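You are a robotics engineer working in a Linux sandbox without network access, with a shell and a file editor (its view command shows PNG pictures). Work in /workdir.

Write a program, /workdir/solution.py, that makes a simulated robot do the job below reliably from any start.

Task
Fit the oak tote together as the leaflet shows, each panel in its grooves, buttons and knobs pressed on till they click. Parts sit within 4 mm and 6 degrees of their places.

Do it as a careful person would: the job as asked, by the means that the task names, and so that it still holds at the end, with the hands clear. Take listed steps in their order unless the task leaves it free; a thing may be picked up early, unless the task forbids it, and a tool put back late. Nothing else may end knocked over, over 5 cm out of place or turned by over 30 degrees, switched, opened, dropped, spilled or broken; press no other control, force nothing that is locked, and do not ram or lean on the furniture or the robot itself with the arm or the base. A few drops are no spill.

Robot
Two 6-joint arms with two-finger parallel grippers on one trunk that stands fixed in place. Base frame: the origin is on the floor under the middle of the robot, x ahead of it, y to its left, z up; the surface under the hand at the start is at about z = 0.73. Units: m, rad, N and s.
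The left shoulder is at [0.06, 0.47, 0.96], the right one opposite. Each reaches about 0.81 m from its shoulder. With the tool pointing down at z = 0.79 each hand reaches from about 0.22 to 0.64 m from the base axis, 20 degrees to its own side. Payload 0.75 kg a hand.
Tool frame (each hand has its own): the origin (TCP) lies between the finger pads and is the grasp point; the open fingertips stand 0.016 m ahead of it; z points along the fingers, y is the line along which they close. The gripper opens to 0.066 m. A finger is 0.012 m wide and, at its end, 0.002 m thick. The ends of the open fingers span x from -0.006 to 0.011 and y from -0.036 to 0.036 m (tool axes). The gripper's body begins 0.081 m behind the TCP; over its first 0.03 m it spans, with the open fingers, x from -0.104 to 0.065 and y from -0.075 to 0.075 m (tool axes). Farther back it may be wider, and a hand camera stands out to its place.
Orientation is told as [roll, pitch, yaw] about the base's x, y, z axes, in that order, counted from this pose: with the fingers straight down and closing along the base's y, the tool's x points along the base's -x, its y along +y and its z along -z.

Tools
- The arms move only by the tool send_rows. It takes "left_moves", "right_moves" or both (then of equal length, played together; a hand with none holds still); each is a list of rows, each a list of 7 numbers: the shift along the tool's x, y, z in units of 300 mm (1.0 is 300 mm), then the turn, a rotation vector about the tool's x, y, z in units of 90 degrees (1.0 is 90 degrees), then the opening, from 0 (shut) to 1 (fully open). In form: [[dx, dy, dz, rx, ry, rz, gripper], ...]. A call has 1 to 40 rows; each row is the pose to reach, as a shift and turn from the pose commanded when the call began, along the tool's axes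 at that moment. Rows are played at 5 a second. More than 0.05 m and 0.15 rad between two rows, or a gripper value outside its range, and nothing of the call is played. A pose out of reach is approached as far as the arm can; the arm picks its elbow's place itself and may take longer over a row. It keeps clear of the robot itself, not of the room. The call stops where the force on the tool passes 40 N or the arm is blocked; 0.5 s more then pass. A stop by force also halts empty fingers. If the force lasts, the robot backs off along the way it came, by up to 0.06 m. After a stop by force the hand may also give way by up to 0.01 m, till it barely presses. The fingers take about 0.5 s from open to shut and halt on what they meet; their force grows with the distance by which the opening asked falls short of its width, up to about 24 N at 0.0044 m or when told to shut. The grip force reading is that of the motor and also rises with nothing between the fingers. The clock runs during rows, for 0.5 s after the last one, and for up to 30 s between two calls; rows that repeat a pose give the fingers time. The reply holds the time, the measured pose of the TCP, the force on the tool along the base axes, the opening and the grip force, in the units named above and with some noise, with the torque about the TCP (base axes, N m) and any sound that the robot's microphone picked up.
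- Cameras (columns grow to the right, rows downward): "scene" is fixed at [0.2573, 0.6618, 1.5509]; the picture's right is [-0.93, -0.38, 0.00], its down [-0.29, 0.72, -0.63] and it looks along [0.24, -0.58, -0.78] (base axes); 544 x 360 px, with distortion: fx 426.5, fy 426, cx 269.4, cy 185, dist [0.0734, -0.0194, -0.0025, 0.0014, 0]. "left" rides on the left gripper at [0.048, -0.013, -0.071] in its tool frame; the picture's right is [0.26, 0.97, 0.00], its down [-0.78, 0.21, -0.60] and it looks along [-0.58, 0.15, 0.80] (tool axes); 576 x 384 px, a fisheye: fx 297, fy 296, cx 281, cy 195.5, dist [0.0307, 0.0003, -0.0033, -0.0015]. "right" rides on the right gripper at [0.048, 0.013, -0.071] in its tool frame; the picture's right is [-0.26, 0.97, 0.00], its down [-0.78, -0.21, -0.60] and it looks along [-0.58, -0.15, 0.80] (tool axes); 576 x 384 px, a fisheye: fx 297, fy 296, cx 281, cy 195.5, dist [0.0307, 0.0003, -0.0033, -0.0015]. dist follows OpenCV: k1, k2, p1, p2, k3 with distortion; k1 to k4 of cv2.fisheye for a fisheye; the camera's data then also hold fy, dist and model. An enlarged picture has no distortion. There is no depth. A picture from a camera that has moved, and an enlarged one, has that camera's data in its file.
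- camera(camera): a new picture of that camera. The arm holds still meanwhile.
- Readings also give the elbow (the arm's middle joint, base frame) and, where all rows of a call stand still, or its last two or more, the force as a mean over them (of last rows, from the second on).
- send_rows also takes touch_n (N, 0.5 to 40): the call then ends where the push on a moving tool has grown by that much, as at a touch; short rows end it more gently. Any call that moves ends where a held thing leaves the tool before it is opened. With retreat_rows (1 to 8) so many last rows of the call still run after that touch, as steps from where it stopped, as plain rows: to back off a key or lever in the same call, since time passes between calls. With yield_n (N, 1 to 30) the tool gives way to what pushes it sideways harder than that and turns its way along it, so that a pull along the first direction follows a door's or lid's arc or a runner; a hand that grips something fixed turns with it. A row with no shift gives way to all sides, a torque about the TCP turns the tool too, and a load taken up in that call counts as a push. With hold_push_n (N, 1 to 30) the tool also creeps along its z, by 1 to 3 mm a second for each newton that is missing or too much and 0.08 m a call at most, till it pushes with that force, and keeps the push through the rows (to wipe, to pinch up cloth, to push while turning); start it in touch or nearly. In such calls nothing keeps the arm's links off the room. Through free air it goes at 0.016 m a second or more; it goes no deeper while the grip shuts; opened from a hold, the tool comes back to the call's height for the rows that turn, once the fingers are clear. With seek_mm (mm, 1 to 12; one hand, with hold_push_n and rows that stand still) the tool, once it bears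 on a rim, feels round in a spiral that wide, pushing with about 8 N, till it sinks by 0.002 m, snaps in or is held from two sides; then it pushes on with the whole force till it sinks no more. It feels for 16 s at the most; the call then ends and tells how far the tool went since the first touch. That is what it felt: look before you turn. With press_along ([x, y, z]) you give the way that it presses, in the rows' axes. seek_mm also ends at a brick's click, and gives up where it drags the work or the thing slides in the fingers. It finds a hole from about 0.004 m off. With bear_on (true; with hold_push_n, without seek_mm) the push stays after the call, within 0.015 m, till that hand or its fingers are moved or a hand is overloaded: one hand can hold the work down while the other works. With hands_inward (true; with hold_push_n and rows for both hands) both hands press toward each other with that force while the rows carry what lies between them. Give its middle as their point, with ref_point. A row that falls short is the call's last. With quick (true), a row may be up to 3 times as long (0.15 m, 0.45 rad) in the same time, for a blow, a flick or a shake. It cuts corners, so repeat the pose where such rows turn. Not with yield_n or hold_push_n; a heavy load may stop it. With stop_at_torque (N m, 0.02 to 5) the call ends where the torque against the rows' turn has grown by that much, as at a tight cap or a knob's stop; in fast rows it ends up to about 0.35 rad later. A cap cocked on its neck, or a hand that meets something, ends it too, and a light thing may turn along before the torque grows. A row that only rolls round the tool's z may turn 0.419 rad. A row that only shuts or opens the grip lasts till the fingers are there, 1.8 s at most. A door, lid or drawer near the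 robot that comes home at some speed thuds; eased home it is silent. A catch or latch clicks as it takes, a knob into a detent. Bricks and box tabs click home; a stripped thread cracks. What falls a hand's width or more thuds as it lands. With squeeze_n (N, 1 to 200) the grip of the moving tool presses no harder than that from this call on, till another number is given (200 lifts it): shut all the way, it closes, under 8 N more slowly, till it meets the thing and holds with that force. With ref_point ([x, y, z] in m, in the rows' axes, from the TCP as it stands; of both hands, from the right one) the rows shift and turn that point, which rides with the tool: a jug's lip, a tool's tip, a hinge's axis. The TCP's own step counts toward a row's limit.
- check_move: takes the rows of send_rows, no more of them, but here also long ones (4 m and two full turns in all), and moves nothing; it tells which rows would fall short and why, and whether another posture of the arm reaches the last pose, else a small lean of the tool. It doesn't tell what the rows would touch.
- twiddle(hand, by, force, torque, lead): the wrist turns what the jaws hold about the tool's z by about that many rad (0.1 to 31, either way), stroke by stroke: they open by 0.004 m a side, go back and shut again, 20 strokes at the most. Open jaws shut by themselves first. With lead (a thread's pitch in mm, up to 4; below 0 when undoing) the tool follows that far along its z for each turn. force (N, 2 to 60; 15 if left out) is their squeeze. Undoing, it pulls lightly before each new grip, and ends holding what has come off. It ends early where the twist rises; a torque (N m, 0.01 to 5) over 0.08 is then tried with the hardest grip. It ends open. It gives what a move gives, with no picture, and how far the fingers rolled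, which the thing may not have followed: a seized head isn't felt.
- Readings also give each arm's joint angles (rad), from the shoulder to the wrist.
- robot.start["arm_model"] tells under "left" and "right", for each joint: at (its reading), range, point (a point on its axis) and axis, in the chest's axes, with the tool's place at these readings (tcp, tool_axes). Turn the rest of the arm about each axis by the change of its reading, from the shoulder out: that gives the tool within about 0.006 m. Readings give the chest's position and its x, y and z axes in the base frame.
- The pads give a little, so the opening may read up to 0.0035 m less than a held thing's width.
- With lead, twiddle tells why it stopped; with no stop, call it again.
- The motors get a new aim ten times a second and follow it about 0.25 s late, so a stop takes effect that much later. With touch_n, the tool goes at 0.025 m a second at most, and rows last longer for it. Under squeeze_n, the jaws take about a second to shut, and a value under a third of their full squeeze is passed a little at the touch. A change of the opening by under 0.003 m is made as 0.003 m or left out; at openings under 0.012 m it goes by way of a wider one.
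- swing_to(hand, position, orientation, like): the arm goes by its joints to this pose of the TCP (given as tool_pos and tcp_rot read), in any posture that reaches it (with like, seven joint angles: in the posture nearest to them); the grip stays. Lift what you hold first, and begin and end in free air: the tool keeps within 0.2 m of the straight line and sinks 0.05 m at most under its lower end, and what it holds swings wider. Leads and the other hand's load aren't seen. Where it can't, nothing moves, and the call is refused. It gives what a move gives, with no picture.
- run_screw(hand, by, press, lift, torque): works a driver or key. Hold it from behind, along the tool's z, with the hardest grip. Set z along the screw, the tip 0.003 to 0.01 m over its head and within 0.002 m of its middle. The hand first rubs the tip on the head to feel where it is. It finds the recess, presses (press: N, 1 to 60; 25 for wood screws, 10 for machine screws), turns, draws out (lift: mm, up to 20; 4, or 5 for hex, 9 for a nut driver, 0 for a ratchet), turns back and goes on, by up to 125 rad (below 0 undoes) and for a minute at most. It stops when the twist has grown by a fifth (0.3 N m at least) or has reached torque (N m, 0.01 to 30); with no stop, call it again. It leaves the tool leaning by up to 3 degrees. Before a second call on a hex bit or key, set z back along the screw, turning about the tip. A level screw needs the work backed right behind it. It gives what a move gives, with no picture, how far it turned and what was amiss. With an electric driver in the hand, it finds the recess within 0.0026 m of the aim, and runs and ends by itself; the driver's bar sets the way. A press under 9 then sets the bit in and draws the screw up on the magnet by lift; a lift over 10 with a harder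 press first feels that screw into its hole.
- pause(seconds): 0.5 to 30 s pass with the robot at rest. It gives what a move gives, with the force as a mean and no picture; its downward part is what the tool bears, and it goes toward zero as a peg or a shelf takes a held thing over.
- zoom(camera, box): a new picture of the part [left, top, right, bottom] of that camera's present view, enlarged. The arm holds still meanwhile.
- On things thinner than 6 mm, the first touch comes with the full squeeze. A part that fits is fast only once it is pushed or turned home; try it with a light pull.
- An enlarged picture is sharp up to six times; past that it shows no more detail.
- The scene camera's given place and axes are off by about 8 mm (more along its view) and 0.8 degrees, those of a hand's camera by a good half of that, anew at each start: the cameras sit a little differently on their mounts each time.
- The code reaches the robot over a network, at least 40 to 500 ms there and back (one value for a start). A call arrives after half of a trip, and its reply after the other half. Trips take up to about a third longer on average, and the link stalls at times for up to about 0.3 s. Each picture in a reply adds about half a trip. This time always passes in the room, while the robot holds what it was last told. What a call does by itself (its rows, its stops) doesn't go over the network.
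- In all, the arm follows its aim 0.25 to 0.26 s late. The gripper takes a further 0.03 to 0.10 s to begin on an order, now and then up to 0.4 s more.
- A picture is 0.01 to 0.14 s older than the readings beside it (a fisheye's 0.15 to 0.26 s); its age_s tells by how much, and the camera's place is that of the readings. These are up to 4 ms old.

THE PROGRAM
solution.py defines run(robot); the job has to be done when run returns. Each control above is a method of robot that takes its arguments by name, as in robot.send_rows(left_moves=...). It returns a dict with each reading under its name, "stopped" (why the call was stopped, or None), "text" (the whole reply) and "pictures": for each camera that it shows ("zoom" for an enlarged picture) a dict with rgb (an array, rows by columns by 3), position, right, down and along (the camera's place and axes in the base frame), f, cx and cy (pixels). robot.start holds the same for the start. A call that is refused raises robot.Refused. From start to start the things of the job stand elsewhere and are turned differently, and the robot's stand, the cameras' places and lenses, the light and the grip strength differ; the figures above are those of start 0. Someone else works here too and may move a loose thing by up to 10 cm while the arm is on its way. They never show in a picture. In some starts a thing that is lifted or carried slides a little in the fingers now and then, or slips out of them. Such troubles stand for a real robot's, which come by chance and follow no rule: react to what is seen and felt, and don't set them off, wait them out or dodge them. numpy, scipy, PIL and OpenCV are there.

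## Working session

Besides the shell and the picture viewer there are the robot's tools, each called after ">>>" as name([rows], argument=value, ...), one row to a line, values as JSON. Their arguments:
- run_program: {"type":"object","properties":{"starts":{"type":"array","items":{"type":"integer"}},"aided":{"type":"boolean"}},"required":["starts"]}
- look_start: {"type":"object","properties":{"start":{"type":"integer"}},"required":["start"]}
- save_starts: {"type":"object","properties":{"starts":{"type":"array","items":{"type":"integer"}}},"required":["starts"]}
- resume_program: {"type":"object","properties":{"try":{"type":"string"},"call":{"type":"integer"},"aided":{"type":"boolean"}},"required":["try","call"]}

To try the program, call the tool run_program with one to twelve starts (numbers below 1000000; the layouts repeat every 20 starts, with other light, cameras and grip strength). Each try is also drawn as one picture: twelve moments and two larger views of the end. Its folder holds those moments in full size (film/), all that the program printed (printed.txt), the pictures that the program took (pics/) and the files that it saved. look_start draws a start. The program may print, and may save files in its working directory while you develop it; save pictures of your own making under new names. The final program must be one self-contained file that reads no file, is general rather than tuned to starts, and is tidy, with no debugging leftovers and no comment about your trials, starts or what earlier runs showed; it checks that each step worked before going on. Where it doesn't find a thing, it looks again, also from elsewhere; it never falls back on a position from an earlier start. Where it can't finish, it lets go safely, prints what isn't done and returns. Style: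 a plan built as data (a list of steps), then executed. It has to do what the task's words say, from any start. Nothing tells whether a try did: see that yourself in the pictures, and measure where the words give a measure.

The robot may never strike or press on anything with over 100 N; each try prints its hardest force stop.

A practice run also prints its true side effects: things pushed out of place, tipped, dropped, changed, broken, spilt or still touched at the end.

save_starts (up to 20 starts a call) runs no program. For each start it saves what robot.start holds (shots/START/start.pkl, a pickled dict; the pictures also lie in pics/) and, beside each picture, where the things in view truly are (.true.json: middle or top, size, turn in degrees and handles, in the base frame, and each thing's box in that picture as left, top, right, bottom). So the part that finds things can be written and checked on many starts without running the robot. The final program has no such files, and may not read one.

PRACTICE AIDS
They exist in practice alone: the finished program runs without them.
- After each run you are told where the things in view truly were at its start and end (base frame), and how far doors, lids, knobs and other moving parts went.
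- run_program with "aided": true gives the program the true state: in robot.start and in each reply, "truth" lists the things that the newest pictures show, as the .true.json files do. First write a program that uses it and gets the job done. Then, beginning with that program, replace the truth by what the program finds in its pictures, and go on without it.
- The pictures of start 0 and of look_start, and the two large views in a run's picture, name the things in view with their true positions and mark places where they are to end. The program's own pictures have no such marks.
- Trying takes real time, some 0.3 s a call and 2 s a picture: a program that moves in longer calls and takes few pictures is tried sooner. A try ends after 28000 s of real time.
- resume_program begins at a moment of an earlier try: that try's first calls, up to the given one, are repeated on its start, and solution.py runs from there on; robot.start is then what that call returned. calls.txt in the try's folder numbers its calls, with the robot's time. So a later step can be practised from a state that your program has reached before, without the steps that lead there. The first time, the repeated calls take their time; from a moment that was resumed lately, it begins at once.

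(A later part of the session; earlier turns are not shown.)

```bash
cd /workdir && cat src/d_kit.py src/e_arm.py src/f_room.py
```

```text
# --------------------------------------------------------------------------------------
# The kit's parts and the hand
# --------------------------------------------------------------------------------------
POST_HALF, TENON_HALF, TENON_LENGTH, PEG_RADIUS = 12.85 * MM, 5.9 * MM, 16.2 * MM, 4.7 * MM
GROOVE_HALF, GROOVE_DEPTH = 3.35 * MM, 5.8 * MM
CORNER_BODY, CORNER_TOP, TALL_BODY, TALL_TOP = 71.2 * MM, 80.8 * MM, 139.6 * MM, 168.8 * MM
PANEL_HALF = np.array([49.9, 2.9, 34.6]) * MM
BAR_HALF, BAR_NECK, BAR_HOLE = np.array([73, 13, 9.6]) * MM, 43.5 * MM, 5 * MM
BASE_HALF, BOARD, HOLE_HALF, PITCH = np.array([78, 136]) * MM, 19.5 * MM, 6.75 * MM, 116 * MM
MAT = 9.2 * MM
BUTTON_PROFILE = np.array([(15, 0), (15.9, 1), (15.9, 12.1), (12.9, 16), (5, 17.8)]) * MM
KNOB_PROFILE = np.array([(12.1, 0), (13.1, 1), (13.1, 19.9), (10.2, 23.9), (4, 25.7)]) * MM
HOLES = [(x * PITCH / 2, y * PITCH) for x in (-1, 1) for y in (-1, 0, 1)]


def post_shape(grooves, body, top):
    """Origin at the shoulder above the tenon; `grooves` numbers the sides, counted from +x."""
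    h, w, d, t, r = POST_HALF, GROOVE_HALF, GROOVE_DEPTH, TENON_HALF, PEG_RADIUS
    shape, outline = Shape(2 * MM), []
    for k in range(4):
        R = about(2, k * math.pi / 2)
        side = [(h, -h), (h, -w), (h - d, -w), (h - d, w), (h, w)] if k in grooves else [(h, -h)]
        outline += [tuple(R[:2, :2] @ p) for p in side]
        for a, b in [(-h, -w), (w, h)] if k in grooves else [(-h, h)]:
            corners = np.array([R @ (h - d - MM, a, 0), R @ (h, b, body)])
            shape.core(corners.min(0), corners.max(0))
    shape.prism(outline, 0, body).core((d - h, d - h, 0), (h - d, h - d, body)).fill((-h, -h, 0), (h, h, body))
    for corner in square(0, 0, t):
        shape.line((*corner, 1.3 * MM - TENON_LENGTH), (*corner, 0))
    shape.loop(square(0, 0, t), 0).loop(square(0, 0, t - 0.5 * MM), 0.5 * MM - TENON_LENGTH)
    shape.core((0.5 * MM - t, 0.5 * MM - t, -TENON_LENGTH), (t - 0.5 * MM, t - 0.5 * MM, 0))
    shape.fill((-t, -t, -TENON_LENGTH), (t, t, 0)).fill((-r, -r, body), (r, r, top)).ring(0, 0, top, r - 1.2 * MM)
    return shape.lathe([(r, body), (r, top - 1.2 * MM), (r - 1.2 * MM, top)])


def bar_shape():
    shape, (x, y, z) = Shape(2 * MM), BAR_HALF
    for side in (-1, 1):
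        lo, hi = sorted((side * BAR_NECK, side * x))
        shape.block((lo, -y, -z), (hi, y, z))
        for face in (-z, z):
            shape.ring(side * PITCH / 2, 0, face, BAR_HOLE)
    return shape.core((-BAR_NECK, 2 * MM - y, 2 * MM - z), (BAR_NECK, y - 2 * MM, z - 2 * MM)).fill(
        (-BAR_NECK, -y, -z), (BAR_NECK, y, z))


def cap_shape(profile):
    """A button or knob; origin in the middle of its underside."""
    shape, (r, h) = Shape(1.5 * MM).lathe(profile), profile.max(0)
    slab = Boxes.between([(-0.92 * r, -0.39 * r, 0), (0.92 * r, 0.39 * r, h)])
    for k in range(4):
        shape.bulk += slab.at(upright((0, 0, 0), k * math.pi / 4))
    return shape


def board_shape(half, holes, hole):
    """Origin in the middle of the top face."""
    shape = Shape(4 * MM).block((-half[0], -half[1], -BOARD), (half[0], half[1], 0))
    shape.spacing = 1.5 * MM
    for x, y in holes:
        shape.loop(square(x, y, hole), 0)
    return shape


def rack_shape():
    """Origin on the mat under the middle of the row of panels."""
    shape = Shape(2 * MM)
    cuts = [-129.5] + [-115 + 46 * k + side * 3.5 for k in range(6) for side in (-1, 1)] + [129.5]
    for y in (-34.8, 34.8):
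        for a, b in zip(cuts[::2], cuts[1::2]):
            shape.block(np.array([a, y - 8.3, 0]) * MM, np.array([b, y + 8.3, 21]) * MM)
    shape.bulk = Boxes.between(np.array([[(-129.5, y - 8.3, 0), (129.5, y + 8.3, 21)] for y in (-34.8, 34.8)]) * MM)
    return shape


SHAPES = {
    "base": board_shape(BASE_HALF, HOLES, HOLE_HALF),
    "stand": board_shape(np.array([110.2, 54.4]) * MM, [(x * 85 * MM, y * 33 * MM) for x in (-1, 0, 1) for y in (-1, 1)],
                         6.8 * MM),
    "rack": rack_shape(),
    "tall post": post_shape((0, 2), TALL_BODY, TALL_TOP),
    "corner post": post_shape((0, 1), CORNER_BODY, CORNER_TOP),
    "panel": Shape(3 * MM).block(-PANEL_HALF, PANEL_HALF),
    "bar": bar_shape(),
    "button": cap_shape(BUTTON_PROFILE),
    "knob": cap_shape(KNOB_PROFILE),
}

FULL_GAP = 66 * MM
FINGER_BOXES = np.array([[(-5, 0, 8), (11, 5, 16)], [(-8, 0, -2), (12, 9.5, 8)], [(-12, 0, -13), (15, 14.5, -2)],
                         [(-20, 0, -33), (22, 24, -13)], [(-29, 0, -73), (29, 30, -33)]]) * MM
FINGER_CORNERS = np.array([(-1.1, 0, 16), (8.5, 0, 16), (8.5, 2.2, 16), (-1.1, 2.2, 16), (14.4, 14.5, -13),
                           (-21.3, 5.5, -40), (-28, 6.5, -48), (28, 6.5, -50), (21, 24, -33), (-19, 24, -33),
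                           (26, 30, -72), (-24, 30, -72), (26, 7, -72), (-24, 7, -72)]) * MM
FINGER_EDGES = np.array([[(-1.1, 0, 16), (8.5, 0, 16)], [(-1.1, 0, 16), (-21.3, 5.5, -40)],
                         [(8.5, 2.15, 16), (14.4, 14.5, -13)]]) * MM
FINGERS = [Shape(MM).hull(FINGER_CORNERS * (1, side, 1)) for side in (-1, 1)]
BODY_BOXES = np.array([[(-25, -77, -103), (28, 77, -72)], [(36, -28, -92), (67, 28, -66)],
                       [(20, -25, -112), (55, 25, -80)], [(-106, -27, -135), (-20, 27, -82)],
                       [(-40, -42, -230), (40, 42, -100)]]) * MM
FOREARM = Shape(MM).block((-0.035, -0.035, 0), (0.035, 0.035, 0.3))
BODY = Shape(MM)
for lowest, highest in BODY_BOXES:
    BODY.core(lowest, highest).fill(lowest, highest)


def finger_boxes(gap):
    one = FINGER_BOXES + (0, gap / 2, 0)
    return Boxes.between([one, one * (1, -1, 1)])


def hand_boxes(gap):
    return finger_boxes(gap) + BODY.bulk


def finger_edges(gap):
    shape = Shape(MM)
    for side in (-1, 1):
        for a, b in (FINGER_EDGES + (0, gap / 2, 0)) * (1, side, 1):
            shape.line(a, b)
    return shape


class Thing:
    """A part or fixture and where it is taken to be."""

    def __init__(self, kind, T):
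        self.kind, self.shape, self.T = kind, SHAPES[kind], T
        self.placed = False

    def middle(self):
        return apply(self.T, (self.shape.extent.min(0) + self.shape.extent.max(0)) / 2)

    def size(self):
        return norm(np.ptp(self.shape.extent, axis=0))

    def corners(self):
        return apply(self.T, self.shape.extent)

    def solid(self):
        return self.shape, self.T


# --------------------------------------------------------------------------------------
# One arm: its calibration, its motions and its camera
# --------------------------------------------------------------------------------------
class Trouble(Exception):
    """A step did not go as planned."""


SAG = np.array([[0, -9, 5, 0, 0, 0], [0, 55, 0, 0, 50, 0]]) * 1e-3      # rad a joint gives: fixed, per metre of lever
STICK = np.array([[3, 6, 5.5, 4, 3.5, 4], [0, 11, 0, 0, 0, 0]]) * 1e-3   # rad it trails its command, likewise
HOVER = 2.2 * MM


def camera_mount(side):
    axes = np.array([[0.256 * side, -0.7755, -0.577], [0.9667, 0.206 * side, 0.152 * side], [0, -0.5967, 0.8025]])
    return pose(nearest_rotation(axes), (0.0483, -0.0128 * side, -0.0712))


class Arm:
    """Postures q are joint readings; poses are where the tool truly is, as far as the calibration knows."""

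    def __init__(self, robot, name):
        self.robot, self.name, self.side = robot, name, 1 if name == "left" else -1
        self.chain = Chain(robot.start["arm_model"][name], np.array(robot.start["chest position"]))
        self.errors = np.zeros(12)
        self.told_mount = self.mount = camera_mount(self.side)
        self.lens = Picture(robot.start["pictures"][name])
        self.opening = FULL_GAP
        self.held, self.hold = None, None
        self.note(robot.start)
        self.rest()

    def note(self, reply):
        self.reply = reply
        turn = Rotation.from_euler("xyz", reply[self.name + "_tcp_rot"]).as_matrix() @ TOOL_DOWN
        self.q = self.chain.solve(pose(turn, reply[self.name + "_tool_pos"]))
        self.gap = reply[self.name + "_finger_gap"]

    def rest(self):
        """Takes the present posture as the wanted one, after a call that ended on its own terms."""
        self.want, self.drive, self.trim = self.q, np.zeros(6), np.zeros(6)
        self.aim = self.command(self.q)

    def command(self, q):
        """The pose to ask for so that the joints, with their sag and friction, come to rest at q."""
        lever = -self.chain.jacobian(q)[2]
        stick = STICK[0] + STICK[1] * np.abs(lever)
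        return self.chain.tool(q + self.trim - SAG[0] - SAG[1] * lever + stick * self.drive)

    def footing(self):
        return twist(self.errors[:6], self.chain.shoulder)

    def tool(self, q=None):
        return self.footing() @ self.chain.tool((self.q if q is None else q) + self.errors[6:])

    def posture(self, T):
        return self.chain.solve(inv(self.footing()) @ T) - self.errors[6:]

    def room(self, T):
        return self.chain.room(self.posture(T))

    def boxes(self, q, gap=None, load=True):
        fore, tool, _ = self.chain.frames(q + self.errors[6:])
        hand = hand_boxes(max(self.gap, self.opening) if gap is None else gap)
        if load and self.held:
            hand += self.held.shape.bulk.at(self.hold)
        return hand.at(self.footing() @ tool) + FOREARM.bulk.at(self.footing() @ fore)

    def solids(self, q):
        """The hand and forearm, as things that hide others."""
        fore, tool, _ = self.chain.frames(q + self.errors[6:])
        fore, tool = self.footing() @ fore, self.footing() @ tool
        return [(BODY, tool), (FOREARM, fore)] + [(FINGERS[k], tool @ shift(y=(k - 0.5) * self.gap)) for k in (0, 1)]

    def send(self, aims, **options):
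        """Plays commanded poses, one a row, and tells why the call was stopped, if it was."""
        steps = inv(self.aim) @ np.array(aims)
        rows = np.column_stack([steps[:, :3, 3] / 0.3, rotvec(steps) / (math.pi / 2),
                                np.full(len(steps), self.opening / FULL_GAP)])
        self.note(self.robot.send_rows(**{self.name + "_moves": rows.tolist()}, **options))
        self.aim = aims[-1]
        if self.held:
            self.held.T = self.tool() @ self.hold
        if self.reply["stopped"] or "hold_push_n" in options:
            self.rest()
        return self.reply["stopped"]

    def follow(self, path, pace=0.035, learn=0.5, **options):
        """Runs through the postures with a soft start and a softer end; `pace` is the longest row."""
        path = np.vstack([self.want, path])
        T = self.chain.tool(path)
        lengths = np.maximum(np.linalg.norm(np.diff(T[:, :3, 3], axis=0), axis=1), 0.3 * turn_between(T[1:], T[:-1]))
        run = np.r_[0, np.cumsum(np.maximum(lengths, 0.25 * np.abs(np.diff(path, axis=0)).max(1)) + 1e-9)]
        done, aims = 0.0, []
        while done < run[-1]:
            done = min(run[-1], done + min(pace, 6 * MM + done, 0.45 * (run[-1] - done) + 0.6 * MM))
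            q = np.array([np.interp(done, run, path[:, j]) for j in range(6)])
            self.drive = np.clip(self.drive + (q - self.want) / 2e-3, -1, 1)
            self.want = q
            aims.append(self.command(q))
        aims.append(aims[-1])
        for part in np.array_split(np.array(aims), -(-len(aims) // 40)):
            if self.send(part, **options):
                return self.reply["stopped"]
        self.trim += learn * (self.want - self.q)
        return None

    def straight(self, *poses):
        """Postures along straight lines from the wanted pose through the given ones."""
        out, last = [], self.tool(self.want)
        for T in poses:
            n = 1 + int(max(norm(T[:3, 3] - last[:3, 3]) / 0.008, turn_between(T, last) / 0.04))
            out += [blend(last, T, (k + 1) / n) for k in range(n)]
            last = T
        return self.posture(np.array(out))

    def slide(self, *poses, pace=0.012, **options):
        path = self.straight(*poses)
        if self.chain.room(path).min() < -0.12 or np.abs(np.diff(np.vstack([self.want, path]), axis=0)).max() > 0.6:
            raise Trouble(f"the {self.name} hand cannot go straight there")
        return self.follow(path, pace, **options)

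    def steps_to(self, T, point):
        """Joint steps that bring a point of the tool to its place at T, without and with the turn, and the rates."""
        tool = self.tool()
        here = apply(tool, point)
        J = lever_to(tool[:3, 3], here) @ self.chain.jacobian(self.q + self.errors[6:])
        miss = np.r_[apply(T, point) - here, rotvec(T @ inv(tool))]
        return np.r_[np.linalg.solve(J[:3, :3], miss[:3]), 0, 0, 0], np.linalg.solve(J, miss), J

    def edge_in(self, T, point, tolerance, turn):
        """Works the joints against their friction till the shoulder alone would lower a point of the tool to its
        place at T. `tolerance` is a matrix that scales a level miss to the miss allowed."""
        push, ramp = np.zeros(6), np.zeros(6)
        for attempt in range(16):
            step, full, J = self.steps_to(T, point)
            rates = J[:2, [0, 2]] - np.outer(J[:2, 1], J[2, [0, 2]]) / J[2, 1]
            misses = tolerance @ rates * step[[0, 2]] / (1 + (attempt / 12) ** 2)
            height = -step[1] * J[2, 1] - step[2] * J[2, 2]
            turned = turn_between(T, self.tool()) > turn * (1 + attempt / 5)
            if height < -1.5 * MM or not turned and norm(misses.sum(1)) < 1 and 0.6 * MM < height < 4 * MM:
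                return
            step = full if turned else step
            step[1] += HOVER / J[2, 1]
            size = np.linalg.norm(misses, axis=0)
            on = np.r_[size[0] > 0.5, not 0.9 * MM < height < 3.6 * MM, size[1] > 0.5, np.abs(step[3:]) > 0.4 * turn]
            ramp = np.where(np.sign(step) * on == push, ramp + 0.25, 0)
            push = np.sign(step) * on
            self.drive, self.want = push * (0.7 + ramp), self.q + step * on
            if self.send([self.command(self.want)] * 2):
                return

    def plunge(self, T, point, depth):
        """Lowers a point of the tool by the shoulder alone, gently; tells how far below its place at T it got."""
        start, rate = self.q, self.steps_to(T, point)[2][2, 1]
        sunk = lambda: apply(T, point)[2] - apply(self.tool(), point)[2]
        way, self.drive = depth - sunk(), np.eye(6)[1]
        for extra in (0, 3 * MM, 6 * MM):
            shares = (1, 1) if extra else (0.25, 0.5, 0.75, 1, 1)
            if self.send([self.command(start - self.drive * s * (way + extra) / rate) for s in shares]):
                break
            if sunk() > depth - MM:
                break
        self.want = self.q
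        return sunk()

    def grip(self, opening, rows=4, **options):
        self.opening = float(np.clip(opening, 0, FULL_GAP))
        return self.send([self.aim] * rows, **options)

    def picture(self, points=None, margin=0.01):
        """A whole picture, or an enlarged one that takes in the points with a margin about them."""
        if points is None:
            data = self.robot.camera(camera=self.name)["pictures"][self.name]
        else:
            P = apply(inv(self.tool() @ self.mount), np.reshape(points, (-1, 3)))
            depth = np.maximum(P[:, 2:], 0.5 * np.linalg.norm(P, axis=1, keepdims=True))
            lo, hi = ((P[:, :2] - margin) / depth).min(0), ((P[:, :2] + margin) / depth).max(0)
            (u, v), half = (lo + hi) / 2, min((hi - lo).max() / 2, 1.1)
            ends = self.lens.pixels([[u - half, v, 1], [u + half, v, 1]])
            left = int(np.clip(ends[0, 0], 0, self.lens.w - 100))
            right = int(np.clip(ends[1, 0], left + 100, self.lens.w))
            row = int(np.clip(ends[:, 1].mean(), 12, self.lens.h - 12))
            data = self.robot.zoom(camera=self.name, box=[left, row - 10, right, row + 10])["pictures"]["zoom"]
        pic = Picture(data)
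        pic.arm, pic.gap, pic.q = self, self.gap, self.chain.solve(pic.told @ inv(self.told_mount))
        self.correct(pic)
        if self.held:
            self.held.T = self.tool(pic.q) @ self.hold
        return pic

    def correct(self, pic):
        pic.T = self.tool(pic.q) @ self.mount
        pic.screens = [(FINGERS[k], inv(self.mount) @ shift(y=(k - 0.5) * pic.gap)) for k in (0, 1)]

    def find_mount(self, pics):
        """Finds where the camera sits on the hand from the fingers' edges in its pictures."""
        for pic in pics:
            pic.T, pic.screens = self.told_mount, []
        found = Fit(pics, [(finger_edges(pics[0].gap), np.eye(4))], [], self.told_mount[:3, 3], spread(3.5, 0.5), 200)
        self.mount = inv(found.motion) @ self.told_mount
        for pic in pics:
            self.correct(pic)
        return found


class Calibration:
    """Finds both arms' errors and the base board's place from sightings of the board."""

    def __init__(self, arms):
        self.arms, self.base, self.sightings = arms, None, []

    def add(self, pic, found, seen):
        self.base = self.base or Thing("base", upright(seen[:3, 3], yaw_of(seen)))
        tcp = pic.arm.tool(pic.q)[:3, 3]
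        cov = carried(np.linalg.inv(found.info + np.linalg.inv(spread(50, 10))), found.pivot, tcp) + spread(0.25, 0.06)
        self.sightings.append((pic.arm, pic.q, inv(pic.T) @ seen, np.linalg.inv(cov)))
        self.solve()

    def solve(self):
        deviations = np.r_[[6 * MM] * 3, 0.4 * DEG, 0.4 * DEG, 0.2 * DEG, [0.7 * DEG] * 3, 2 * DEG, 2.5 * DEG, 4 * DEG]
        prior = np.r_[deviations, deviations, 1, 1, 1, 1] ** -2.0
        for _ in range(6):
            H, g = np.diag(prior), -prior * np.r_[self.arms[0].errors, self.arms[1].errors, np.zeros(4)]
            for arm, q, seen, info in self.sightings:
                tool, k = arm.tool(q), 12 * self.arms.index(arm)
                r = untwist(tool @ arm.mount @ seen @ inv(self.base.T), tool[:3, 3])
                J = np.zeros((6, 28))
                J[:, k:k + 6] = lever_to(arm.chain.shoulder, tool[:3, 3])
                J[:, k + 6:k + 12] = arm.chain.jacobian(q + arm.errors[6:])
                J[:, 24:] = -lever_to(self.base.T[:3, 3], tool[:3, 3])[:, [0, 1, 2, 5]]
                W = J.T @ info / math.sqrt(1 + r @ info @ r / 30)
                H += W @ J
                g -= W @ r
            step = np.linalg.solve(H, g)
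            for k, arm in enumerate(self.arms):
                arm.errors = arm.errors + step[12 * k:12 * k + 12]
            self.base.T = upright(self.base.T[:3, 3] + step[24:27], yaw_of(self.base.T) + step[27])


# --------------------------------------------------------------------------------------
# The room: what stands where, and ways through it
# --------------------------------------------------------------------------------------
TABLE = 0.73
UP = EZ
NEVER = 1e3
PITCHED = 13 * DEG   # the angle between the fingers and a line of sight that passes well ahead of them
TRUNK = Boxes.between([[(-0.3, -0.5, -0.175), (0.118, 0.5, -0.115)], [(-0.1, -0.08, -0.13), (0.08, 0.08, 0.04)]])
UNSURVEYED = Boxes.between([[(0.2, -1, 0), (1.2, 1, TABLE + 0.21)], [(0.66, -1, 0), (1.2, 1, 1.1)]])


def looking(arm, target, distance, heading, tilt, roll=0.0):
    """Tool poses from which the camera sees the target between the fingers; `tilt` is counted from straight down."""
    sight = about(2, heading) @ about(1, -tilt) @ TOOL_DOWN @ about(2, roll)
    R = sight @ about(1, PITCHED)
    return pose(R, target - sight[:, :, 2] * distance[:, None] - R @ arm.mount[:3, 3])


class Room:
    def __init__(self, robot):
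        self.arms = [Arm(robot, "left"), Arm(robot, "right")]
        self.things, self.mat = [], None
        self.trunk = sum((TRUNK.at(shift(*arm.chain.shoulder)) for arm in self.arms), Boxes())
        self.furniture = UNSURVEYED

    def other(self, arm):
        return self.arms[arm is self.arms[0]]

    def all(self, kind):
        return [thing for thing in self.things if thing.kind == kind]

    def standing(self, without=()):
        return [thing for thing in self.things if thing not in without and all(thing is not a.held for a in self.arms)]

    def obstacles(self, arm=None, without=()):
        """All that `arm` must keep clear of; with no arm, all but the robot."""
        boxes = self.trunk + self.furniture
        for thing in self.standing(without):
            boxes += thing.shape.bulk.at(thing.T)
        if arm:
            other = self.other(arm)
            boxes += other.boxes(other.q, load=other.held not in without)
        return boxes

    def solids(self, arm, without=()):
        """All that may hide something from this arm's camera, but for its own fingers."""
        other = self.other(arm)
        return [thing.solid() for thing in self.things if thing not in without] + other.solids(other.q)

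    def free_spots(self, thing):
        """Points on the mat, well apart, with room for the thing; those that both hands reach best come first."""
        (hx, hy, hz), reach = self.mat.half[0], np.abs(thing.shape.extent[:, :2]).max()
        grid = np.array(list(itertools.product(np.arange(-hx, hx, 0.012), np.arange(-hy, hy, 0.012), [hz])))
        points = apply(self.mat.T[0], grid[(np.abs(grid[:, :2]) < np.array([hx, hy]) - 0.012 - 0.6 * reach).all(1)])
        others = sum((one.shape.bulk.at(one.T) for one in self.standing([thing])), Boxes())
        clear = Boxes.between([(0, 0, 0), (0, 0, 0.1)]).at(pose(None, points)).gap(others, reach + 0.05) - reach
        far = np.max([np.linalg.norm((points - arm.chain.shoulder)[:, :2], axis=1) for arm in self.arms], 0)
        spots = []
        for k in np.argsort(np.maximum(far, 0.57) - 2.5 * clear):
            if clear[k] > 0.012 and len(spots) < 10 and all(norm(points[k] - spot) > 0.035 for spot in spots):
                spots.append(points[k])
        return spots

    def raised(self, arm, q, height):
        """A posture with the hand that much higher, drawn in as far as its reach demands."""
        T = arm.tool(q)
        inward = unit((arm.chain.shoulder - T[:3, 3]) * (1, 1, 0))
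        options = arm.posture(moved(T, UP * height + np.outer([0, 0.02, 0.04, 0.07, 0.1, 0.15], inward)))
        fit = (arm.chain.room(options) > 0) & (np.abs(options - q).max(1) < 1.5)
        return options[fit.argmax()] if fit.any() else q

    def route(self, arm, goal, margin=0.016):
        """Postures that lead to the goal with the margin kept, or as much of it as the ends allow."""
        start, obstacles = arm.want, self.obstacles(arm)
        ends = arm.boxes(np.array([start, goal])).gap(obstacles)
        heights = (0.03, 0.07, 0.12, 0.18)
        firsts = [start] + [self.raised(arm, start, h) for h in heights]
        lasts = [goal] + [self.raised(arm, goal, h) for h in heights]
        ways = [np.array([start, a, b, goal]) for a in firsts for b in lasts]
        rng, middle = np.random.default_rng(0), self.raised(arm, (start + goal) / 2, 0.12)
        for _ in range(60):
            via = middle + rng.normal(size=6) * (0.3, 0.25, 0.25, 0.4, 0.3, 0.4)
            if arm.chain.room(via) > 0:
                ways.append(np.array([start, firsts[rng.integers(4)], via, lasts[rng.integers(4)], goal]))
        weights = np.array([0.6, 0.6, 0.45, 0.2, 0.25, 0.12])
        lengths = [np.linalg.norm(np.diff(way, axis=0) * weights, axis=1) for way in ways]
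        best, best_lack = None, 1.0
        for k in np.argsort([part.sum() for part in lengths]):
            run = np.r_[0, np.cumsum(lengths[k] + 1e-9)]
            at = np.linspace(0, run[-1], 2 + int(run[-1] / 0.01))
            path = np.column_stack([np.interp(at, run, ways[k][:, j]) for j in range(6)])
            needed = np.minimum(margin, np.minimum(ends[0] + 0.2 * at, ends[1] + 0.2 * at[::-1]) - MM)
            lack = (needed - arm.boxes(path).gap(obstacles, margin)).max()
            if lack < best_lack:
                best, best_lack = path, lack
            if lack <= 0:
                break
        if best_lack > 0.4 * margin:
            raise Trouble(f"no free way for the {arm.name} hand")
        return best

    def go(self, arm, T):
        if arm.room(T) < -0.05:
            raise Trouble(f"out of the {arm.name} hand's reach")
        stopped = arm.follow(self.route(arm, arm.posture(T)))
        if stopped:
            raise Trouble(f"the {arm.name} hand was stopped: {stopped}")

    def park(self, arm):
        T = pose(about(2, -0.3 * arm.side) @ TOOL_DOWN, (0.3, 0.47 * arm.side, 1.05))
        if norm(arm.tool()[:3, 3] - T[:3, 3]) > 0.03:
            self.go(arm, T)

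    def make_way(self, arm, poses):
        """Sends the other arm home if it stands near where this one is going."""
        other = self.other(arm)
        if arm.boxes(arm.posture(np.array(poses))).gap(other.boxes(other.q), 0.06).min() < 0.05:
            self.park(other)

    def watch(self, arm, points, poses):
        """Puts this arm's camera where it sees the points from another side than the working hand, which will
        pass through `poses`. Tells whether there is such a place."""
        worker, target = self.other(arm), np.mean(points, 0)
        grid = np.array(list(itertools.product((0.17, 0.22, 0.28, 0.35, 0.43), np.arange(-12, 12) * 15 * DEG,
                                               np.arange(25, 80, 10) * DEG)))
        T = np.concatenate([arm.tool(arm.want)[None], looking(arm, target, *grid.T)])
        q, cameras = arm.posture(T), T @ arm.mount
        rays, sight = target - cameras[:, :3, 3], T[:, :3, :3] @ about(1, -PITCHED)[:, 2]
        length, rays = np.linalg.norm(rays, axis=1), unit(rays)
        apart = unit(rays[:, :2]) @ unit((target - (worker.tool() @ worker.mount)[:3, 3])[:2])
        cost = 3 * apart ** 2 + (length / 0.25) ** 2 + 4 * (rays[:, 2] + 0.55) ** 2
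        cost += 0.1 * np.sum((q - arm.want) ** 2, 1) + 0.7 * (np.arange(len(T)) > 0)
        cost[(arm.chain.room(q) < 0.08) | (np.sum(rays * sight, 1) < 0.97)] = NEVER
        order = np.argsort(cost)[:min(150, (cost < NEVER).sum())]
        passing = worker.boxes(worker.posture(np.array(poses)), FULL_GAP)
        obstacles = self.obstacles(arm) + Boxes(passing.T.reshape(-1, 4, 4), np.tile(passing.half, (len(poses), 1)))
        solids, best = self.solids(arm), (NEVER, None)
        for k in order[arm.boxes(q[order], FULL_GAP).gap(obstacles) > 0.028] if len(order) else ():
            if cost[k] < best[0]:
                best = min(best, (cost[k] + 6 * hidden(cameras[k, :3, 3], np.array(points), solids).mean(), k))
        if best[1]:
            arm.opening = FULL_GAP
            self.go(arm, T[best[1]])
        return best[1] is not None

    def viewpoint(self, arm, target, distance, heading, tilt, roll=0.0):
        """The free tool pose nearest to the wish from which the camera looks at the target."""
        grid = np.array(list(itertools.product((0, 0.03, 0.06, 0.1, 0.15, 0.2), np.arange(-6, 7) * 15 * DEG,
                                               np.arange(-3, 6) * 10 * DEG)))
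        T = looking(arm, target, *(grid + (distance, heading, tilt)).T, roll)
        q = arm.posture(T)
        cost = np.sum((grid / (0.06, 30 * DEG, 15 * DEG)) ** 2, 1)
        order = [k for k in np.argsort(cost) if arm.chain.room(q[k]) > 0.1]
        obstacles = self.obstacles(arm)
        for part in np.array_split(order, 1 + len(order) // 30):
            free = part[arm.boxes(q[part]).gap(obstacles) > 0.025] if len(part) else []
            if len(free):
                return T[free[0]]
        return None
```

```bash
cd /workdir && cat src/g_find.py src/g_plan_view.py src/h_plan.py src/i_hands.py
```

```text
# --------------------------------------------------------------------------------------
# Finding the base board, and calibrating the arms on it
# --------------------------------------------------------------------------------------
def board_guesses(pic, least):
    """Places of the base board that fit at least so many of its six holes to dark spots in a picture."""
    z = TABLE + MAT + BOARD
    xy = np.stack(np.meshgrid(np.arange(0.2, 0.85, 1.5 * MM), np.arange(-0.6, 0.6, 1.5 * MM), indexing="ij"), -1)
    uv = pic.project(np.dstack([xy, np.full(xy.shape[:2], z)]))
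    light = sample(pic.tone()[..., 0], uv)
    dark = cv2.blur(cv2.morphologyEx(light, cv2.MORPH_BLACKHAT, np.ones((13, 13), np.uint8)), (7, 7))
    peaks = (dark == cv2.dilate(dark, np.ones((15, 15), np.uint8))) & (dark > 0.25) & pic.inside(uv, 4)
    spots = (xy[peaks] @ (1, 1j))[np.argsort(-dark[peaks])[:40]]
    holes = np.array(HOLES) @ (1, 1j)
    guesses = []
    for a, b in itertools.permutations(spots, 2):
        if abs(abs(b - a) / PITCH - 1) < 0.1:
            for i, j in ((0, 1), (0, 3), (1, 4), (1, 2)):
                turn = (b - a) / (holes[j] - holes[i])
                centre = a - holes[i] * turn
                misses = np.abs((centre + holes * turn)[:, None] - spots).min(1)
                guesses.append((np.maximum(1 - (misses / (12 * MM)) ** 2, 0).sum(), centre, turn))
    kept = []
    for votes, centre, turn in sorted(guesses, key=lambda g: -g[0]):
        if votes > least - 0.7 and len(kept) < 3 and all(abs(centre - T[:2, 3] @ (1, 1j)) > 0.03 for T in kept):
            kept.append(upright((centre.real, centre.imag, z), wrap(np.angle(turn), math.pi)))
    return kept


def sight_board(pic, known):
    """The fit of the base board in a picture from an uncalibrated camera, and its pose there."""
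    guesses = [T for T in board_guesses(pic, 4 if known else 5) if not known or norm((T - known.T)[:2, 3]) < PITCH / 2]
    fits = [(Fit([pic], [(SHAPES["base"], T)], [], T[:3, 3], spread((5, 5, 12), (2.5, 2.5, 2)), 200), T) for T in guesses]
    found, T = max(fits, key=lambda f: f[0].support, default=(None, None))
    return (found, found.motion @ T) if found and found.score > 0.45 and found.support > 18 else (None, None)


def look_at(room, arm, target, distance, swing, tilt, reach, roll=0):
    """A picture of all within `reach` of the target; `swing` is counted from the arm's own bearing on it."""
    bearing = math.atan2(*(target - arm.chain.shoulder)[1::-1])
    T = room.viewpoint(arm, target, distance, bearing + swing * arm.side * DEG, tilt * DEG, roll * arm.side * DEG)
    if T is None:
        return None
    arm.opening = FULL_GAP if arm.held is None else arm.opening
    room.make_way(arm, [T])
    room.go(arm, T)
    pic = arm.picture(target, reach)
    pic.screens += [(shape, inv(pic.T) @ T) for shape, T in room.other(arm).solids(room.other(arm).q)]
    return pic


def calibrate(room):
    """Sights the base board from several postures of each arm. Returns the board and the pictures."""
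    calibration, pics, target = Calibration(room.arms), [], np.array([0.48, -0.06, TABLE])
    elsewhere = itertools.cycle((0.15, -0.27, -0.06))
    for arm in room.arms:
        room.park(room.other(arm))
        seen = 0
        for distance, swing, tilt, roll in SIGHTINGS * 3:
            reach = 0.23 if calibration.base else 0.3
            pic = look_at(room, arm, target, distance, swing, tilt, reach, roll) if seen < len(SIGHTINGS) else None
            if pic is None:
                continue
            if not any(one.arm is arm for one in pics):
                arm.find_mount([pic, arm.picture(arm.tool()[:3, 3], 0.055)])
            pics.append(pic)
            found, T = sight_board(pic, calibration.base)
            if found:
                calibration.add(pic, found, T)
                seen += 1
            if calibration.base:
                target = calibration.base.T[:3, 3]
            else:
                target = (board_guesses(pic, 4) + [shift(0.48, next(elsewhere), TABLE)])[0][:3, 3]
        if seen < 3:
            raise Trouble(f"the {arm.name} camera does not find the base board")
    for pic in pics:
        pic.arm.correct(pic)
    return calibration.base, pics


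def look_round(room, base):
    """Pictures of the table on both sides of the base board, each place from several sides."""
    pics = []
    for arm in room.arms[::-1]:
        for x, y, swings in SURVEY:
            target = np.array([*(base.T[:2, 3] + (x, y * arm.side)), TABLE + 0.03])
            pics += [look_at(room, arm, target, 0.35, swing, 28, 0.23) for swing in swings]
        room.park(arm)
    return [pic for pic in pics if pic]


SIGHTINGS = [(0.36, 20, 20, 0), (0.33, 50, 25, 25), (0.3, -30, 35, -20), (0.3, 5, 45, 30), (0.3, 40, 45, -35)]
SURVEY = [(-0.13, 0.1, (60, -60)), (0.1, 0.17, (-40, 40)), (0.1, 0.35, (45, -45)), (-0.12, 0.34, (-75, 0, 75))]


# --------------------------------------------------------------------------------------
# Many pictures laid over each other on level planes, to find what stands on the table
# --------------------------------------------------------------------------------------
CELL, BINS = 2 * MM, 12


def open_pixels(pic):
    """Where in a picture the robot's own hands do not show."""
    uv = np.stack(np.meshgrid(np.arange(3.5, pic.w, 8), np.arange(3.5, pic.h, 8)), -1)
    covered = hidden(np.zeros(3), 0.3 * pic.rays(uv).reshape(-1, 3), pic.screens, -2 * MM).reshape(uv.shape[:2])
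    return cv2.resize(cv2.dilate(covered.astype(np.uint8), None), (pic.w, pic.h), interpolation=cv2.INTER_NEAREST) == 0


def edge_pixels(pic, allowed):
    """Pixels on edges, with the edges' directions and strengths."""
    gx, gy = (cv2.Sobel(pic.tone(), cv2.CV_32F, *order, scale=1 / 8) for order in ((1, 0), (0, 1)))
    xx, yy, xy = (gx * gx).sum(2), (gy * gy).sum(2), (gx * gy).sum(2)
    angle, size = np.arctan2(2 * xy, xx - yy) / 2, np.sqrt(np.hypot(2 * xy, xx - yy))
    dx, dy = ((2000 * size * f(angle)).astype(np.int16) for f in (np.cos, np.sin))
    v, u = np.nonzero((cv2.Canny(dx, dy, 25, 45, L2gradient=True) > 0) & allowed)
    return (np.column_stack([u, v]).astype(float), np.column_stack([-np.sin(angle[v, u]), np.cos(angle[v, u])]),
            size[v, u] / (size[v, u] + 0.025))


def redness(pic):
    """High on the painted buttons, middling on the knobs and low on wood and mat, in any light."""
    v = np.log(cv2.GaussianBlur(pic.rgb.astype(np.float32), (0, 0), 1.0) + 6)
    red = v[..., 0] + v[..., 2] - 2 * v[..., 1]
    return np.minimum(red - np.median(red), v[..., 0] - v[..., 1] - 0.05)


class PlanView:
    def __init__(self, pics, lowest, highest):
        self.pics, self.lowest = pics, np.array(lowest[:2])
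        self.size = tuple(np.ceil((np.array(highest[:2]) - self.lowest) / CELL).astype(int))
        self.xy = self.lowest + CELL * np.stack(np.indices(self.size), -1)
        self.open = [open_pixels(pic) for pic in pics]
        self.edges = [edge_pixels(pic, allowed) for pic, allowed in zip(pics, self.open)]
        self.levels = {}

    def views(self, z, step=1):
        """For each picture, the pixels of the cells at height z, and which of the cells it shows well."""
        P = np.insert(self.xy[::step, ::step], 2, z, -1)
        for pic, allowed in zip(self.pics, self.open):
            uv, ray = pic.project(P), P - pic.T[:3, 3]
            shown = pic.inside(uv, 2) & (ray @ pic.T[:3, 2] > 0.02) & (np.hypot(ray[..., 0], ray[..., 1]) < -1.7 * ray[..., 2])
            yield uv, shown & (sample(allowed.astype(np.uint8), uv) > 0)

    def level(self, z):
        """For each direction and cell at height z, the share of the pictures that show such an edge there."""
        key = round(z / MM)
        if key not in self.levels:
            total, count = np.zeros((BINS,) + self.size, np.float32), np.zeros(self.size, np.float32)
            for pic, (uv, along, strength), (_, shown) in zip(self.pics, self.edges, self.views(z, 4)):
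                shown = np.kron(shown, np.ones((4, 4), bool))[:self.size[0], :self.size[1]]
                at = pic.on_level(uv, z)[:, :2]
                along = unit(pic.on_level(uv + along, z)[:, :2] - at)
                turn, votes = np.arctan2(along[:, 1], along[:, 0]) * BINS / math.pi, np.zeros_like(total)
                for aside, weight in ((-0.9, 0.7), (0.9, 0.7), (-0.35, 1), (0.35, 1)):
                    cells = np.round((at - self.lowest) / CELL + aside * along[:, ::-1] * (1, -1)).astype(int)
                    on = ((cells >= 0) & (cells < self.size)).all(1)
                    for near in (np.floor(turn[on]), np.ceil(turn[on])):
                        votes[near.astype(int) % BINS, cells[on, 0], cells[on, 1]] = weight * strength[on]
                total += votes * shown
                count += shown
            self.levels[key] = total / (count + 1)
        return self.levels[key]

    def line(self, edges, middle, direction, half):
        """The mean of the edges along a line at that offset from each cell."""
        n = int(np.clip(half / CELL, 2, 24))
        steps = np.round((middle + np.outer((np.arange(n) + 0.5) / n * 2 - 1, direction) * half) / CELL).astype(int)
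        pad = np.abs(steps).max()
        plane = np.pad(edges[round(math.atan2(direction[1], direction[0]) * BINS / math.pi) % BINS], pad)
        return sum(plane[i:i + self.size[0], j:j + self.size[1]] for i, j in steps + pad) / n

    def peaks(self, score, most, apart):
        top = (score == cv2.dilate(score, np.ones((2 * int(apart / CELL) + 1,) * 2, np.uint8))) & (score > 0)
        return [tuple(cell) for cell in np.argwhere(top)[np.argsort(-score[top])[:most]]]

    def outlines(self, z, half, most, swing=90 * DEG, allowed=True):
        """The best places, as (score, pose) pairs, for a level rectangle at height z, or a line if it has no width."""
        swing = min(swing, 45 * DEG) if half[0] == half[1] else swing
        yaws = np.linspace(-swing, swing, int(swing * max(half) / CELL / 1.1) + 4, endpoint=False)
        best, turn, edges = np.zeros(self.size, np.float32), np.zeros(self.size), self.level(z)
        for yaw in yaws:
            axes = about(2, yaw)[:2, :2].T
            sides = [(self.line(edges, side * half[1 - k] * axes[1 - k], axes[k], half[k]), half[k] ** 0.5)
                     for k in (0, 1) for side in (-1, 1) if half[k]]
            score = np.exp(sum(np.log(side + 0.03) * weight for side, weight in sides) / sum(w for _, w in sides))
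            turn[score > best] = yaw
            best = np.maximum(best, score).astype(np.float32)
        return [(best[c], upright((*self.xy[c], z), turn[c])) for c in self.peaks(best * allowed, most, 0.012)]

    def blobs(self, z, radius, low, high, most):
        """The best places for a round thing at height z whose redness lies between the bounds."""
        total, count = 0, 0
        for pic, (uv, shown) in zip(self.pics, self.views(z)):
            red = sample(redness(pic), uv)
            total, count = total + ((red > low) & (red < high) & shown), count + shown
        score = cv2.GaussianBlur((total / (count + 1)).astype(np.float32), (0, 0), 0.45 * radius / CELL)
        return [(score[c], shift(*self.xy[c], z)) for c in self.peaks(score, most, radius)]


# --------------------------------------------------------------------------------------
# Choosing grasps: which hand picks a part up, whether it is passed on, and which hand fits it
# --------------------------------------------------------------------------------------
PINCH = np.array([3, 0, 7]) * MM   # the middle of the pads' touch, in the tool's frame
STANDOFF = 45 * MM
PASSING, RESTING = 4.0, 6.0        # the costs of one handover and of setting a part down to take it anew
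TILTS = (-45, -30, -15, 0, 15, 25, 35, 45, 55, 65, 90, 115, 140)


def grasp(point, heading, tilt, roll=0):
    R = about(0, roll * DEG) @ about(2, heading * DEG) @ about(1, -tilt * DEG) @ TOOL_DOWN
    return pose(R, np.array(point) * MM - R @ PINCH)


def backed(T, distance):
    return T @ shift(z=-distance)


def turns(count):
    return upright((0, 0, 0), np.arange(count) * 2 * math.pi / count)


class Handling:
    """The grasps of one kind of part, as tool poses in its frame, with what each costs when fitting the part."""

    def __init__(self, kind, grasps, slack, lift, alike, passable=True, stands=True):
        self.bulk, self.extent = SHAPES[kind].bulk, SHAPES[kind].extent
        self.slack, self.lift, self.alike, self.passable, self.stands = slack * MM, lift * MM, alike, passable, stands
        G, costs = (np.array(x) for x in zip(*grasps))
        fits = BODY.bulk.at(G).gap(self.bulk) > 6 * MM
        self.G, self.costs = G[fits], costs[fits]
        self.widest = max(self.width(one) for one in self.G)
        self.opening = self.widest + 2 * self.slack
        self.table = None

    def width(self, G):
        return float(np.ptp(self.extent @ G[:3, 1]))

    def cost(self, G):
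        """The cost of the listed grasp that is most like G."""
        return self.costs[np.argmin(np.linalg.norm(self.G[:, :3, 3] - G[:3, 3], axis=1) + 0.05 * turn_between(self.G, G))]

    def passes_from(self, G):
        """The cost of handing the part from grasp G over to each listed grasp."""
        if not self.passable:
            return np.full(len(self.G), NEVER)
        open_hand, shut_hand = hand_boxes(self.opening), hand_boxes(self.widest)
        gaps, some = np.zeros(len(self.G)), np.flatnonzero(self.G[:, :3, 2] @ G[:3, 2] < 0.5)
        coming = open_hand.at(np.array([backed(self.G[some], d) for d in (0, 0.02)]))
        leaving = open_hand.at(G) + open_hand.at(backed(G, 0.02))
        gaps[some] = np.minimum(coming.gap(shut_hand.at(G), 0.012).min(0), shut_hand.at(self.G[some]).gap(leaving, 0.012))
        return np.where(gaps > 4 * MM, PASSING + 3 * (1 - gaps / 0.012) ** 2, NEVER)

    def passes(self):
        if self.table is None:
            self.table = np.array([self.passes_from(G) for G in self.G])
        return self.table


def post_grasps(heights):
    return [(grasp((0, 0, h), a, t), h / 60 + (abs(t - 25) / 40) ** 2 + (t < 0))
            for a in (0, 90, 180, 270) for t in TILTS for h in heights]


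def cap_grasps(height):
    return [(grasp((0, 0, height), a, t), (abs(t - 15) / 35) ** 2)
            for a in range(0, 360, 15) for t in (-20, 0, 10, 20, 30, 40, 50)]


HANDLING = {
    "tall post": Handling("tall post", post_grasps((30, 65, 95, 122)), 10, 30, turns(2), stands=False),
    "corner post": Handling("corner post", post_grasps((14, 35, 55)), 10, 30, turns(1)),
    "panel": Handling("panel", [(grasp((x, 0, z), a, t), abs(x) / 40 + (abs(t - 15) / 40) ** 2 + (t < 0))
                                for a in (0, 180) for t in TILTS for x in (-28, -14, 0, 14, 28) for z in (-15, 16)],
                      9, 45, turns(2), stands=False),
    "bar": Handling("bar", [(grasp((x, 0, 0), a, t, roll), abs(x) / 30 + (abs(t - 15) / 40) ** 2 + (t < 0) + roll % 180 / 45)
                            for a in (0, 180) for t in TILTS[:-2] for x in (-58, -25, 0, 25, 58)
                            for roll in (0, 90, 180, 270)], 10, 25,
                    np.concatenate([turns(2), turns(2) @ pose(about(0, math.pi))])),
    "button": Handling("button", cap_grasps(11.5), 9, 25, turns(24), False),
    "knob": Handling("knob", cap_grasps(15), 9, 25, turns(24), False),
}
MEETING_TURNS = pose(Rotation.random(900, random_state=0).as_matrix())
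MEETING_POINTS = [(x, y, z) for x in (0.3, 0.38) for y in (-0.1, 0, 0.1) for z in (0.92, 0.99, 1.06)]


class Planner:
    def __init__(self, room):
        self.room = room

    def access(self, arm, thing, tools, rise, margin=2 * MM, spare=0.03):
        """Cost of working with the tool at each of these poses: coming in open, and going up by `rise` shut."""
        how, costs = HANDLING[thing.kind], np.full(len(tools), NEVER)
        q = arm.posture(np.array([tools, backed(tools, STANDOFF / 2), backed(tools, STANDOFF)]
                                 + [moved(tools, UP * rise * share) for share in (0.33, 0.67, 1)]))
        room = arm.chain.room(q).min(0)
        ok = (room > spare) & (np.ptp(q, axis=0).max(-1) < 0.9 + 3 * rise)
        if ok.any():
            obstacles = self.room.obstacles(without=[thing])
            gap = np.minimum(arm.boxes(q[:3, ok], how.opening, False).gap(obstacles, 0.012).min(0),
                             arm.boxes(q[3:, ok], how.widest, False).gap(obstacles, 0.012).min(0))
            costs[ok] = np.where(gap > margin, (1 - gap / 0.012) ** 2 + 2 * np.maximum(1 - room[ok] / 0.3, 0) ** 2, NEVER)
        return costs

    def picks(self, arm, thing):
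        how = HANDLING[thing.kind]
        return self.access(arm, thing, thing.T @ how.G, how.lift, 0.0)

    def fits(self, arm, thing, G, goal, rise):
        """For each grasp G, the cost of fitting the part at the goal in each of the ways in which it is alike."""
        tools = (goal @ HANDLING[thing.kind].alike)[:, None] @ G
        return self.access(arm, thing, tools.reshape(-1, 4, 4), rise).reshape(len(tools), -1)

    def values(self, thing, goal, rise):
        """For each arm and listed grasp, the cost of fitting the part directly, and the least cost by any way."""
        how, arms = HANDLING[thing.kind], self.room.arms
        direct = [self.fits(arm, thing, how.G, goal, rise).min(0) + how.costs for arm in arms]
        from_above = (how.G[:, 2, 2] < -0.55) & (np.abs(how.G[:, 2, 1]) < 0.1) & how.stands
        rested = np.where(from_above, RESTING + np.min(direct) + 1 + how.costs, NEVER)
        values = first = [np.minimum(costs, rested) for costs in direct]
        for _ in range(2 * how.passable):
            values = [np.minimum(first[k], (how.passes() + values[1 - k]).min(1)) for k in (0, 1)]
        return dict(zip(arms, direct)), dict(zip(arms, values))

    def resting_place(self, giver, thing, direct):
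        """The least cost and the pose for setting the held part down where a hand can take it to its place."""
        how, room, best = HANDLING[thing.kind], self.room, (NEVER, None)
        for spot in room.free_spots(thing)[:5] if how.stands else ():
            T = shift(*spot) @ turns(12) @ shift(z=-how.extent[:, 2].min())
            costs = self.access(giver, thing, T @ inv(giver.hold), how.lift, 6 * MM, 0.1)
            for k in np.argsort(costs)[:4]:
                for arm in room.arms if costs[k] < NEVER else ():
                    good = direct[arm] < NEVER
                    taking = self.access(arm, thing, T[k] @ how.G[good], how.lift, 6 * MM, 0.1) + direct[arm][good]
                    if RESTING + costs[k] + taking.min(initial=NEVER) < best[0]:
                        best = (RESTING + costs[k] + taking.min(), T[k])
        return best

    def meeting(self, giver, thing, given, taken):
        """The part's pose in the air at which the other hand can take it over, or None."""
        taker, how = self.room.other(giver), HANDLING[thing.kind]
        middle = (given[:3, 3] + taken[:3, 3]) / 2
        T = np.concatenate([pose(MEETING_TURNS, p - MEETING_TURNS[:, :3, :3] @ middle) for p in MEETING_POINTS])
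        cost, postures = 5 * T[:, 2, 3], []
        for arm, G in ((giver, given), (taker, taken)):
            q = arm.posture(np.array([T @ G, backed(T @ G, STANDOFF)]))
            room = arm.chain.room(q).min(0)
            cost += np.where((room > 0.12) & (np.abs(q[1] - q[0]).max(1) < 0.6), 0, NEVER)
            cost += 0.15 * (q[0, :, 3] ** 2 + q[0, :, 5] ** 2) + 3 * np.maximum(0.5 - room, 0)
            postures.append(q)
        order = np.argsort(cost)[:min(150, (cost < NEVER).sum())]
        if not len(order):
            return None
        obstacles = self.room.obstacles(without=[thing])
        boxes = [arm.boxes(q[:, order], how.opening, False) for arm, q in zip((giver, taker), postures)]
        gap = np.minimum(boxes[0].gap(obstacles).min(0), boxes[1].gap(obstacles).min(0))
        free = order[np.minimum(gap, how.bulk.at(T[order]).gap(obstacles)) > 0.028]
        return T[free[0]] if len(free) else None


# --------------------------------------------------------------------------------------
# Looking closely, picking up, handing over and letting go
# --------------------------------------------------------------------------------------
class Lost(Trouble):
    """A part is not where it was taken to be."""

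    def __init__(self, thing, why):
        super().__init__(f"the {thing.kind} {why}")
        self.thing = thing


class Hands:
    def __init__(self, room):
        self.room, self.planner = room, Planner(room)

    def locate(self, thing, pics, cov, pivot=None, guesses=100):
        """Fits a thing to the pictures, without changing where it is taken to be."""
        solids = self.room.solids(pics[0].arm, [thing])
        return Fit(pics, [thing.solid()], solids, thing.middle() if pivot is None else pivot, cov, guesses)

    def check_hold(self, arm):
        thing = arm.held
        if arm.gap < 0.6 * HANDLING[thing.kind].width(inv(arm.hold)) - MM:
            arm.held = None
            raise Lost(thing, "is not between the fingers")

    def inspect(self, arm, pic=None):
        """Finds how the held part sits between the pads."""
        self.check_hold(arm)
        thing = arm.held
        pic = pic or arm.picture(thing.corners())
        tool = arm.tool(pic.q)
        thing.T = tool @ arm.hold
        fits = [self.locate(thing, [pic], spread((slid, 0.4, slid), (0.6, pivoted, 0.6), tool), apply(tool, PINCH), 200)
                for slid, pivoted in ((1.5, 2), (5, 9))]
        found = fits[fits[1].support > 1.12 * fits[0].support]
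        thing.T = found.motion @ thing.T
        arm.hold = inv(tool) @ thing.T
        return found

    def take(self, arm, thing, G, doubt):
        """Goes to a part, looks at it closely and shuts the fingers on it."""
        how = HANDLING[thing.kind]
        arm.opening = how.opening
        self.room.go(arm, backed(thing.T @ G, STANDOFF))
        found = self.locate(thing, [arm.picture(thing.corners(), 0.018)], doubt, guesses=150)
        if found.score < 0.3:
            raise Lost(thing, "is not where it was seen")
        thing.T = found.motion @ thing.T
        T = thing.T @ G
        arm.slide(backed(T, 0.03), backed(T, 0.014), learn=0.7)
        arm.slide(T, learn=0.5)
        hold = inv(arm.tool()) @ thing.T
        hold[1, 3] = inv(G)[1, 3]
        arm.grip(0, 5)
        return hold

    def pick(self, arm, thing, G):
        how = HANDLING[thing.kind]
        self.room.make_way(arm, [thing.T @ G, backed(thing.T @ G, STANDOFF)])
        arm.hold = self.take(arm, thing, G, spread((3, 3, 1.5), (0.7, 0.7, 3)))
        arm.held = thing
        self.check_hold(arm)
        arm.slide(moved(arm.tool(arm.want), UP * how.lift))
        self.inspect(arm)

    def let_go(self, arm):
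        """Opens the fingers and draws the hand back."""
        how, arm.held = HANDLING[arm.held.kind], None
        arm.want, arm.drive = arm.q, np.zeros(6)
        arm.grip(arm.gap + 5 * MM, 3)
        arm.grip(how.opening, 1)
        arm.slide(backed(arm.tool(), STANDOFF))

    def set_down(self, arm, place):
        """Stands the held part on the mat."""
        thing = arm.held
        self.room.make_way(arm, [place @ inv(arm.hold)])
        self.room.go(arm, moved(place, UP * 0.025) @ inv(arm.hold))
        self.inspect(arm)
        T = place @ inv(arm.hold)
        arm.slide(moved(T, UP * 6 * MM), learn=0.8)
        for lower in (0, MM, 2.5 * MM):
            arm.slide(moved(T, -UP * lower), pace=3 * MM, learn=0)
            if thing.T[2, 3] < place[2, 3] + 0.4 * MM:
                break
        thing.T = upright((*thing.T[:2, 3], place[2, 3]), yaw_of(thing.T))
        self.let_go(arm)

    def hand_over(self, giver, G, place):
        """Brings the held part to `place`, where the other hand takes it by grasp G."""
        taker, thing = self.room.other(giver), giver.held
        T = place @ inv(giver.hold)
        self.room.make_way(giver, [T])
        self.room.go(giver, T)
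        self.check_hold(giver)
        hold = self.take(taker, thing, G, spread(2.5, 1.5))
        if abs(taker.gap - HANDLING[thing.kind].width(G)) > 3.5 * MM:
            taker.grip(HANDLING[thing.kind].opening, 3)
            taker.slide(backed(taker.tool(), STANDOFF))
            raise Trouble(f"the {taker.name} hand did not get hold of the {thing.kind}")
        self.let_go(giver)
        taker.held, taker.hold = thing, hold
        self.inspect(taker)
```

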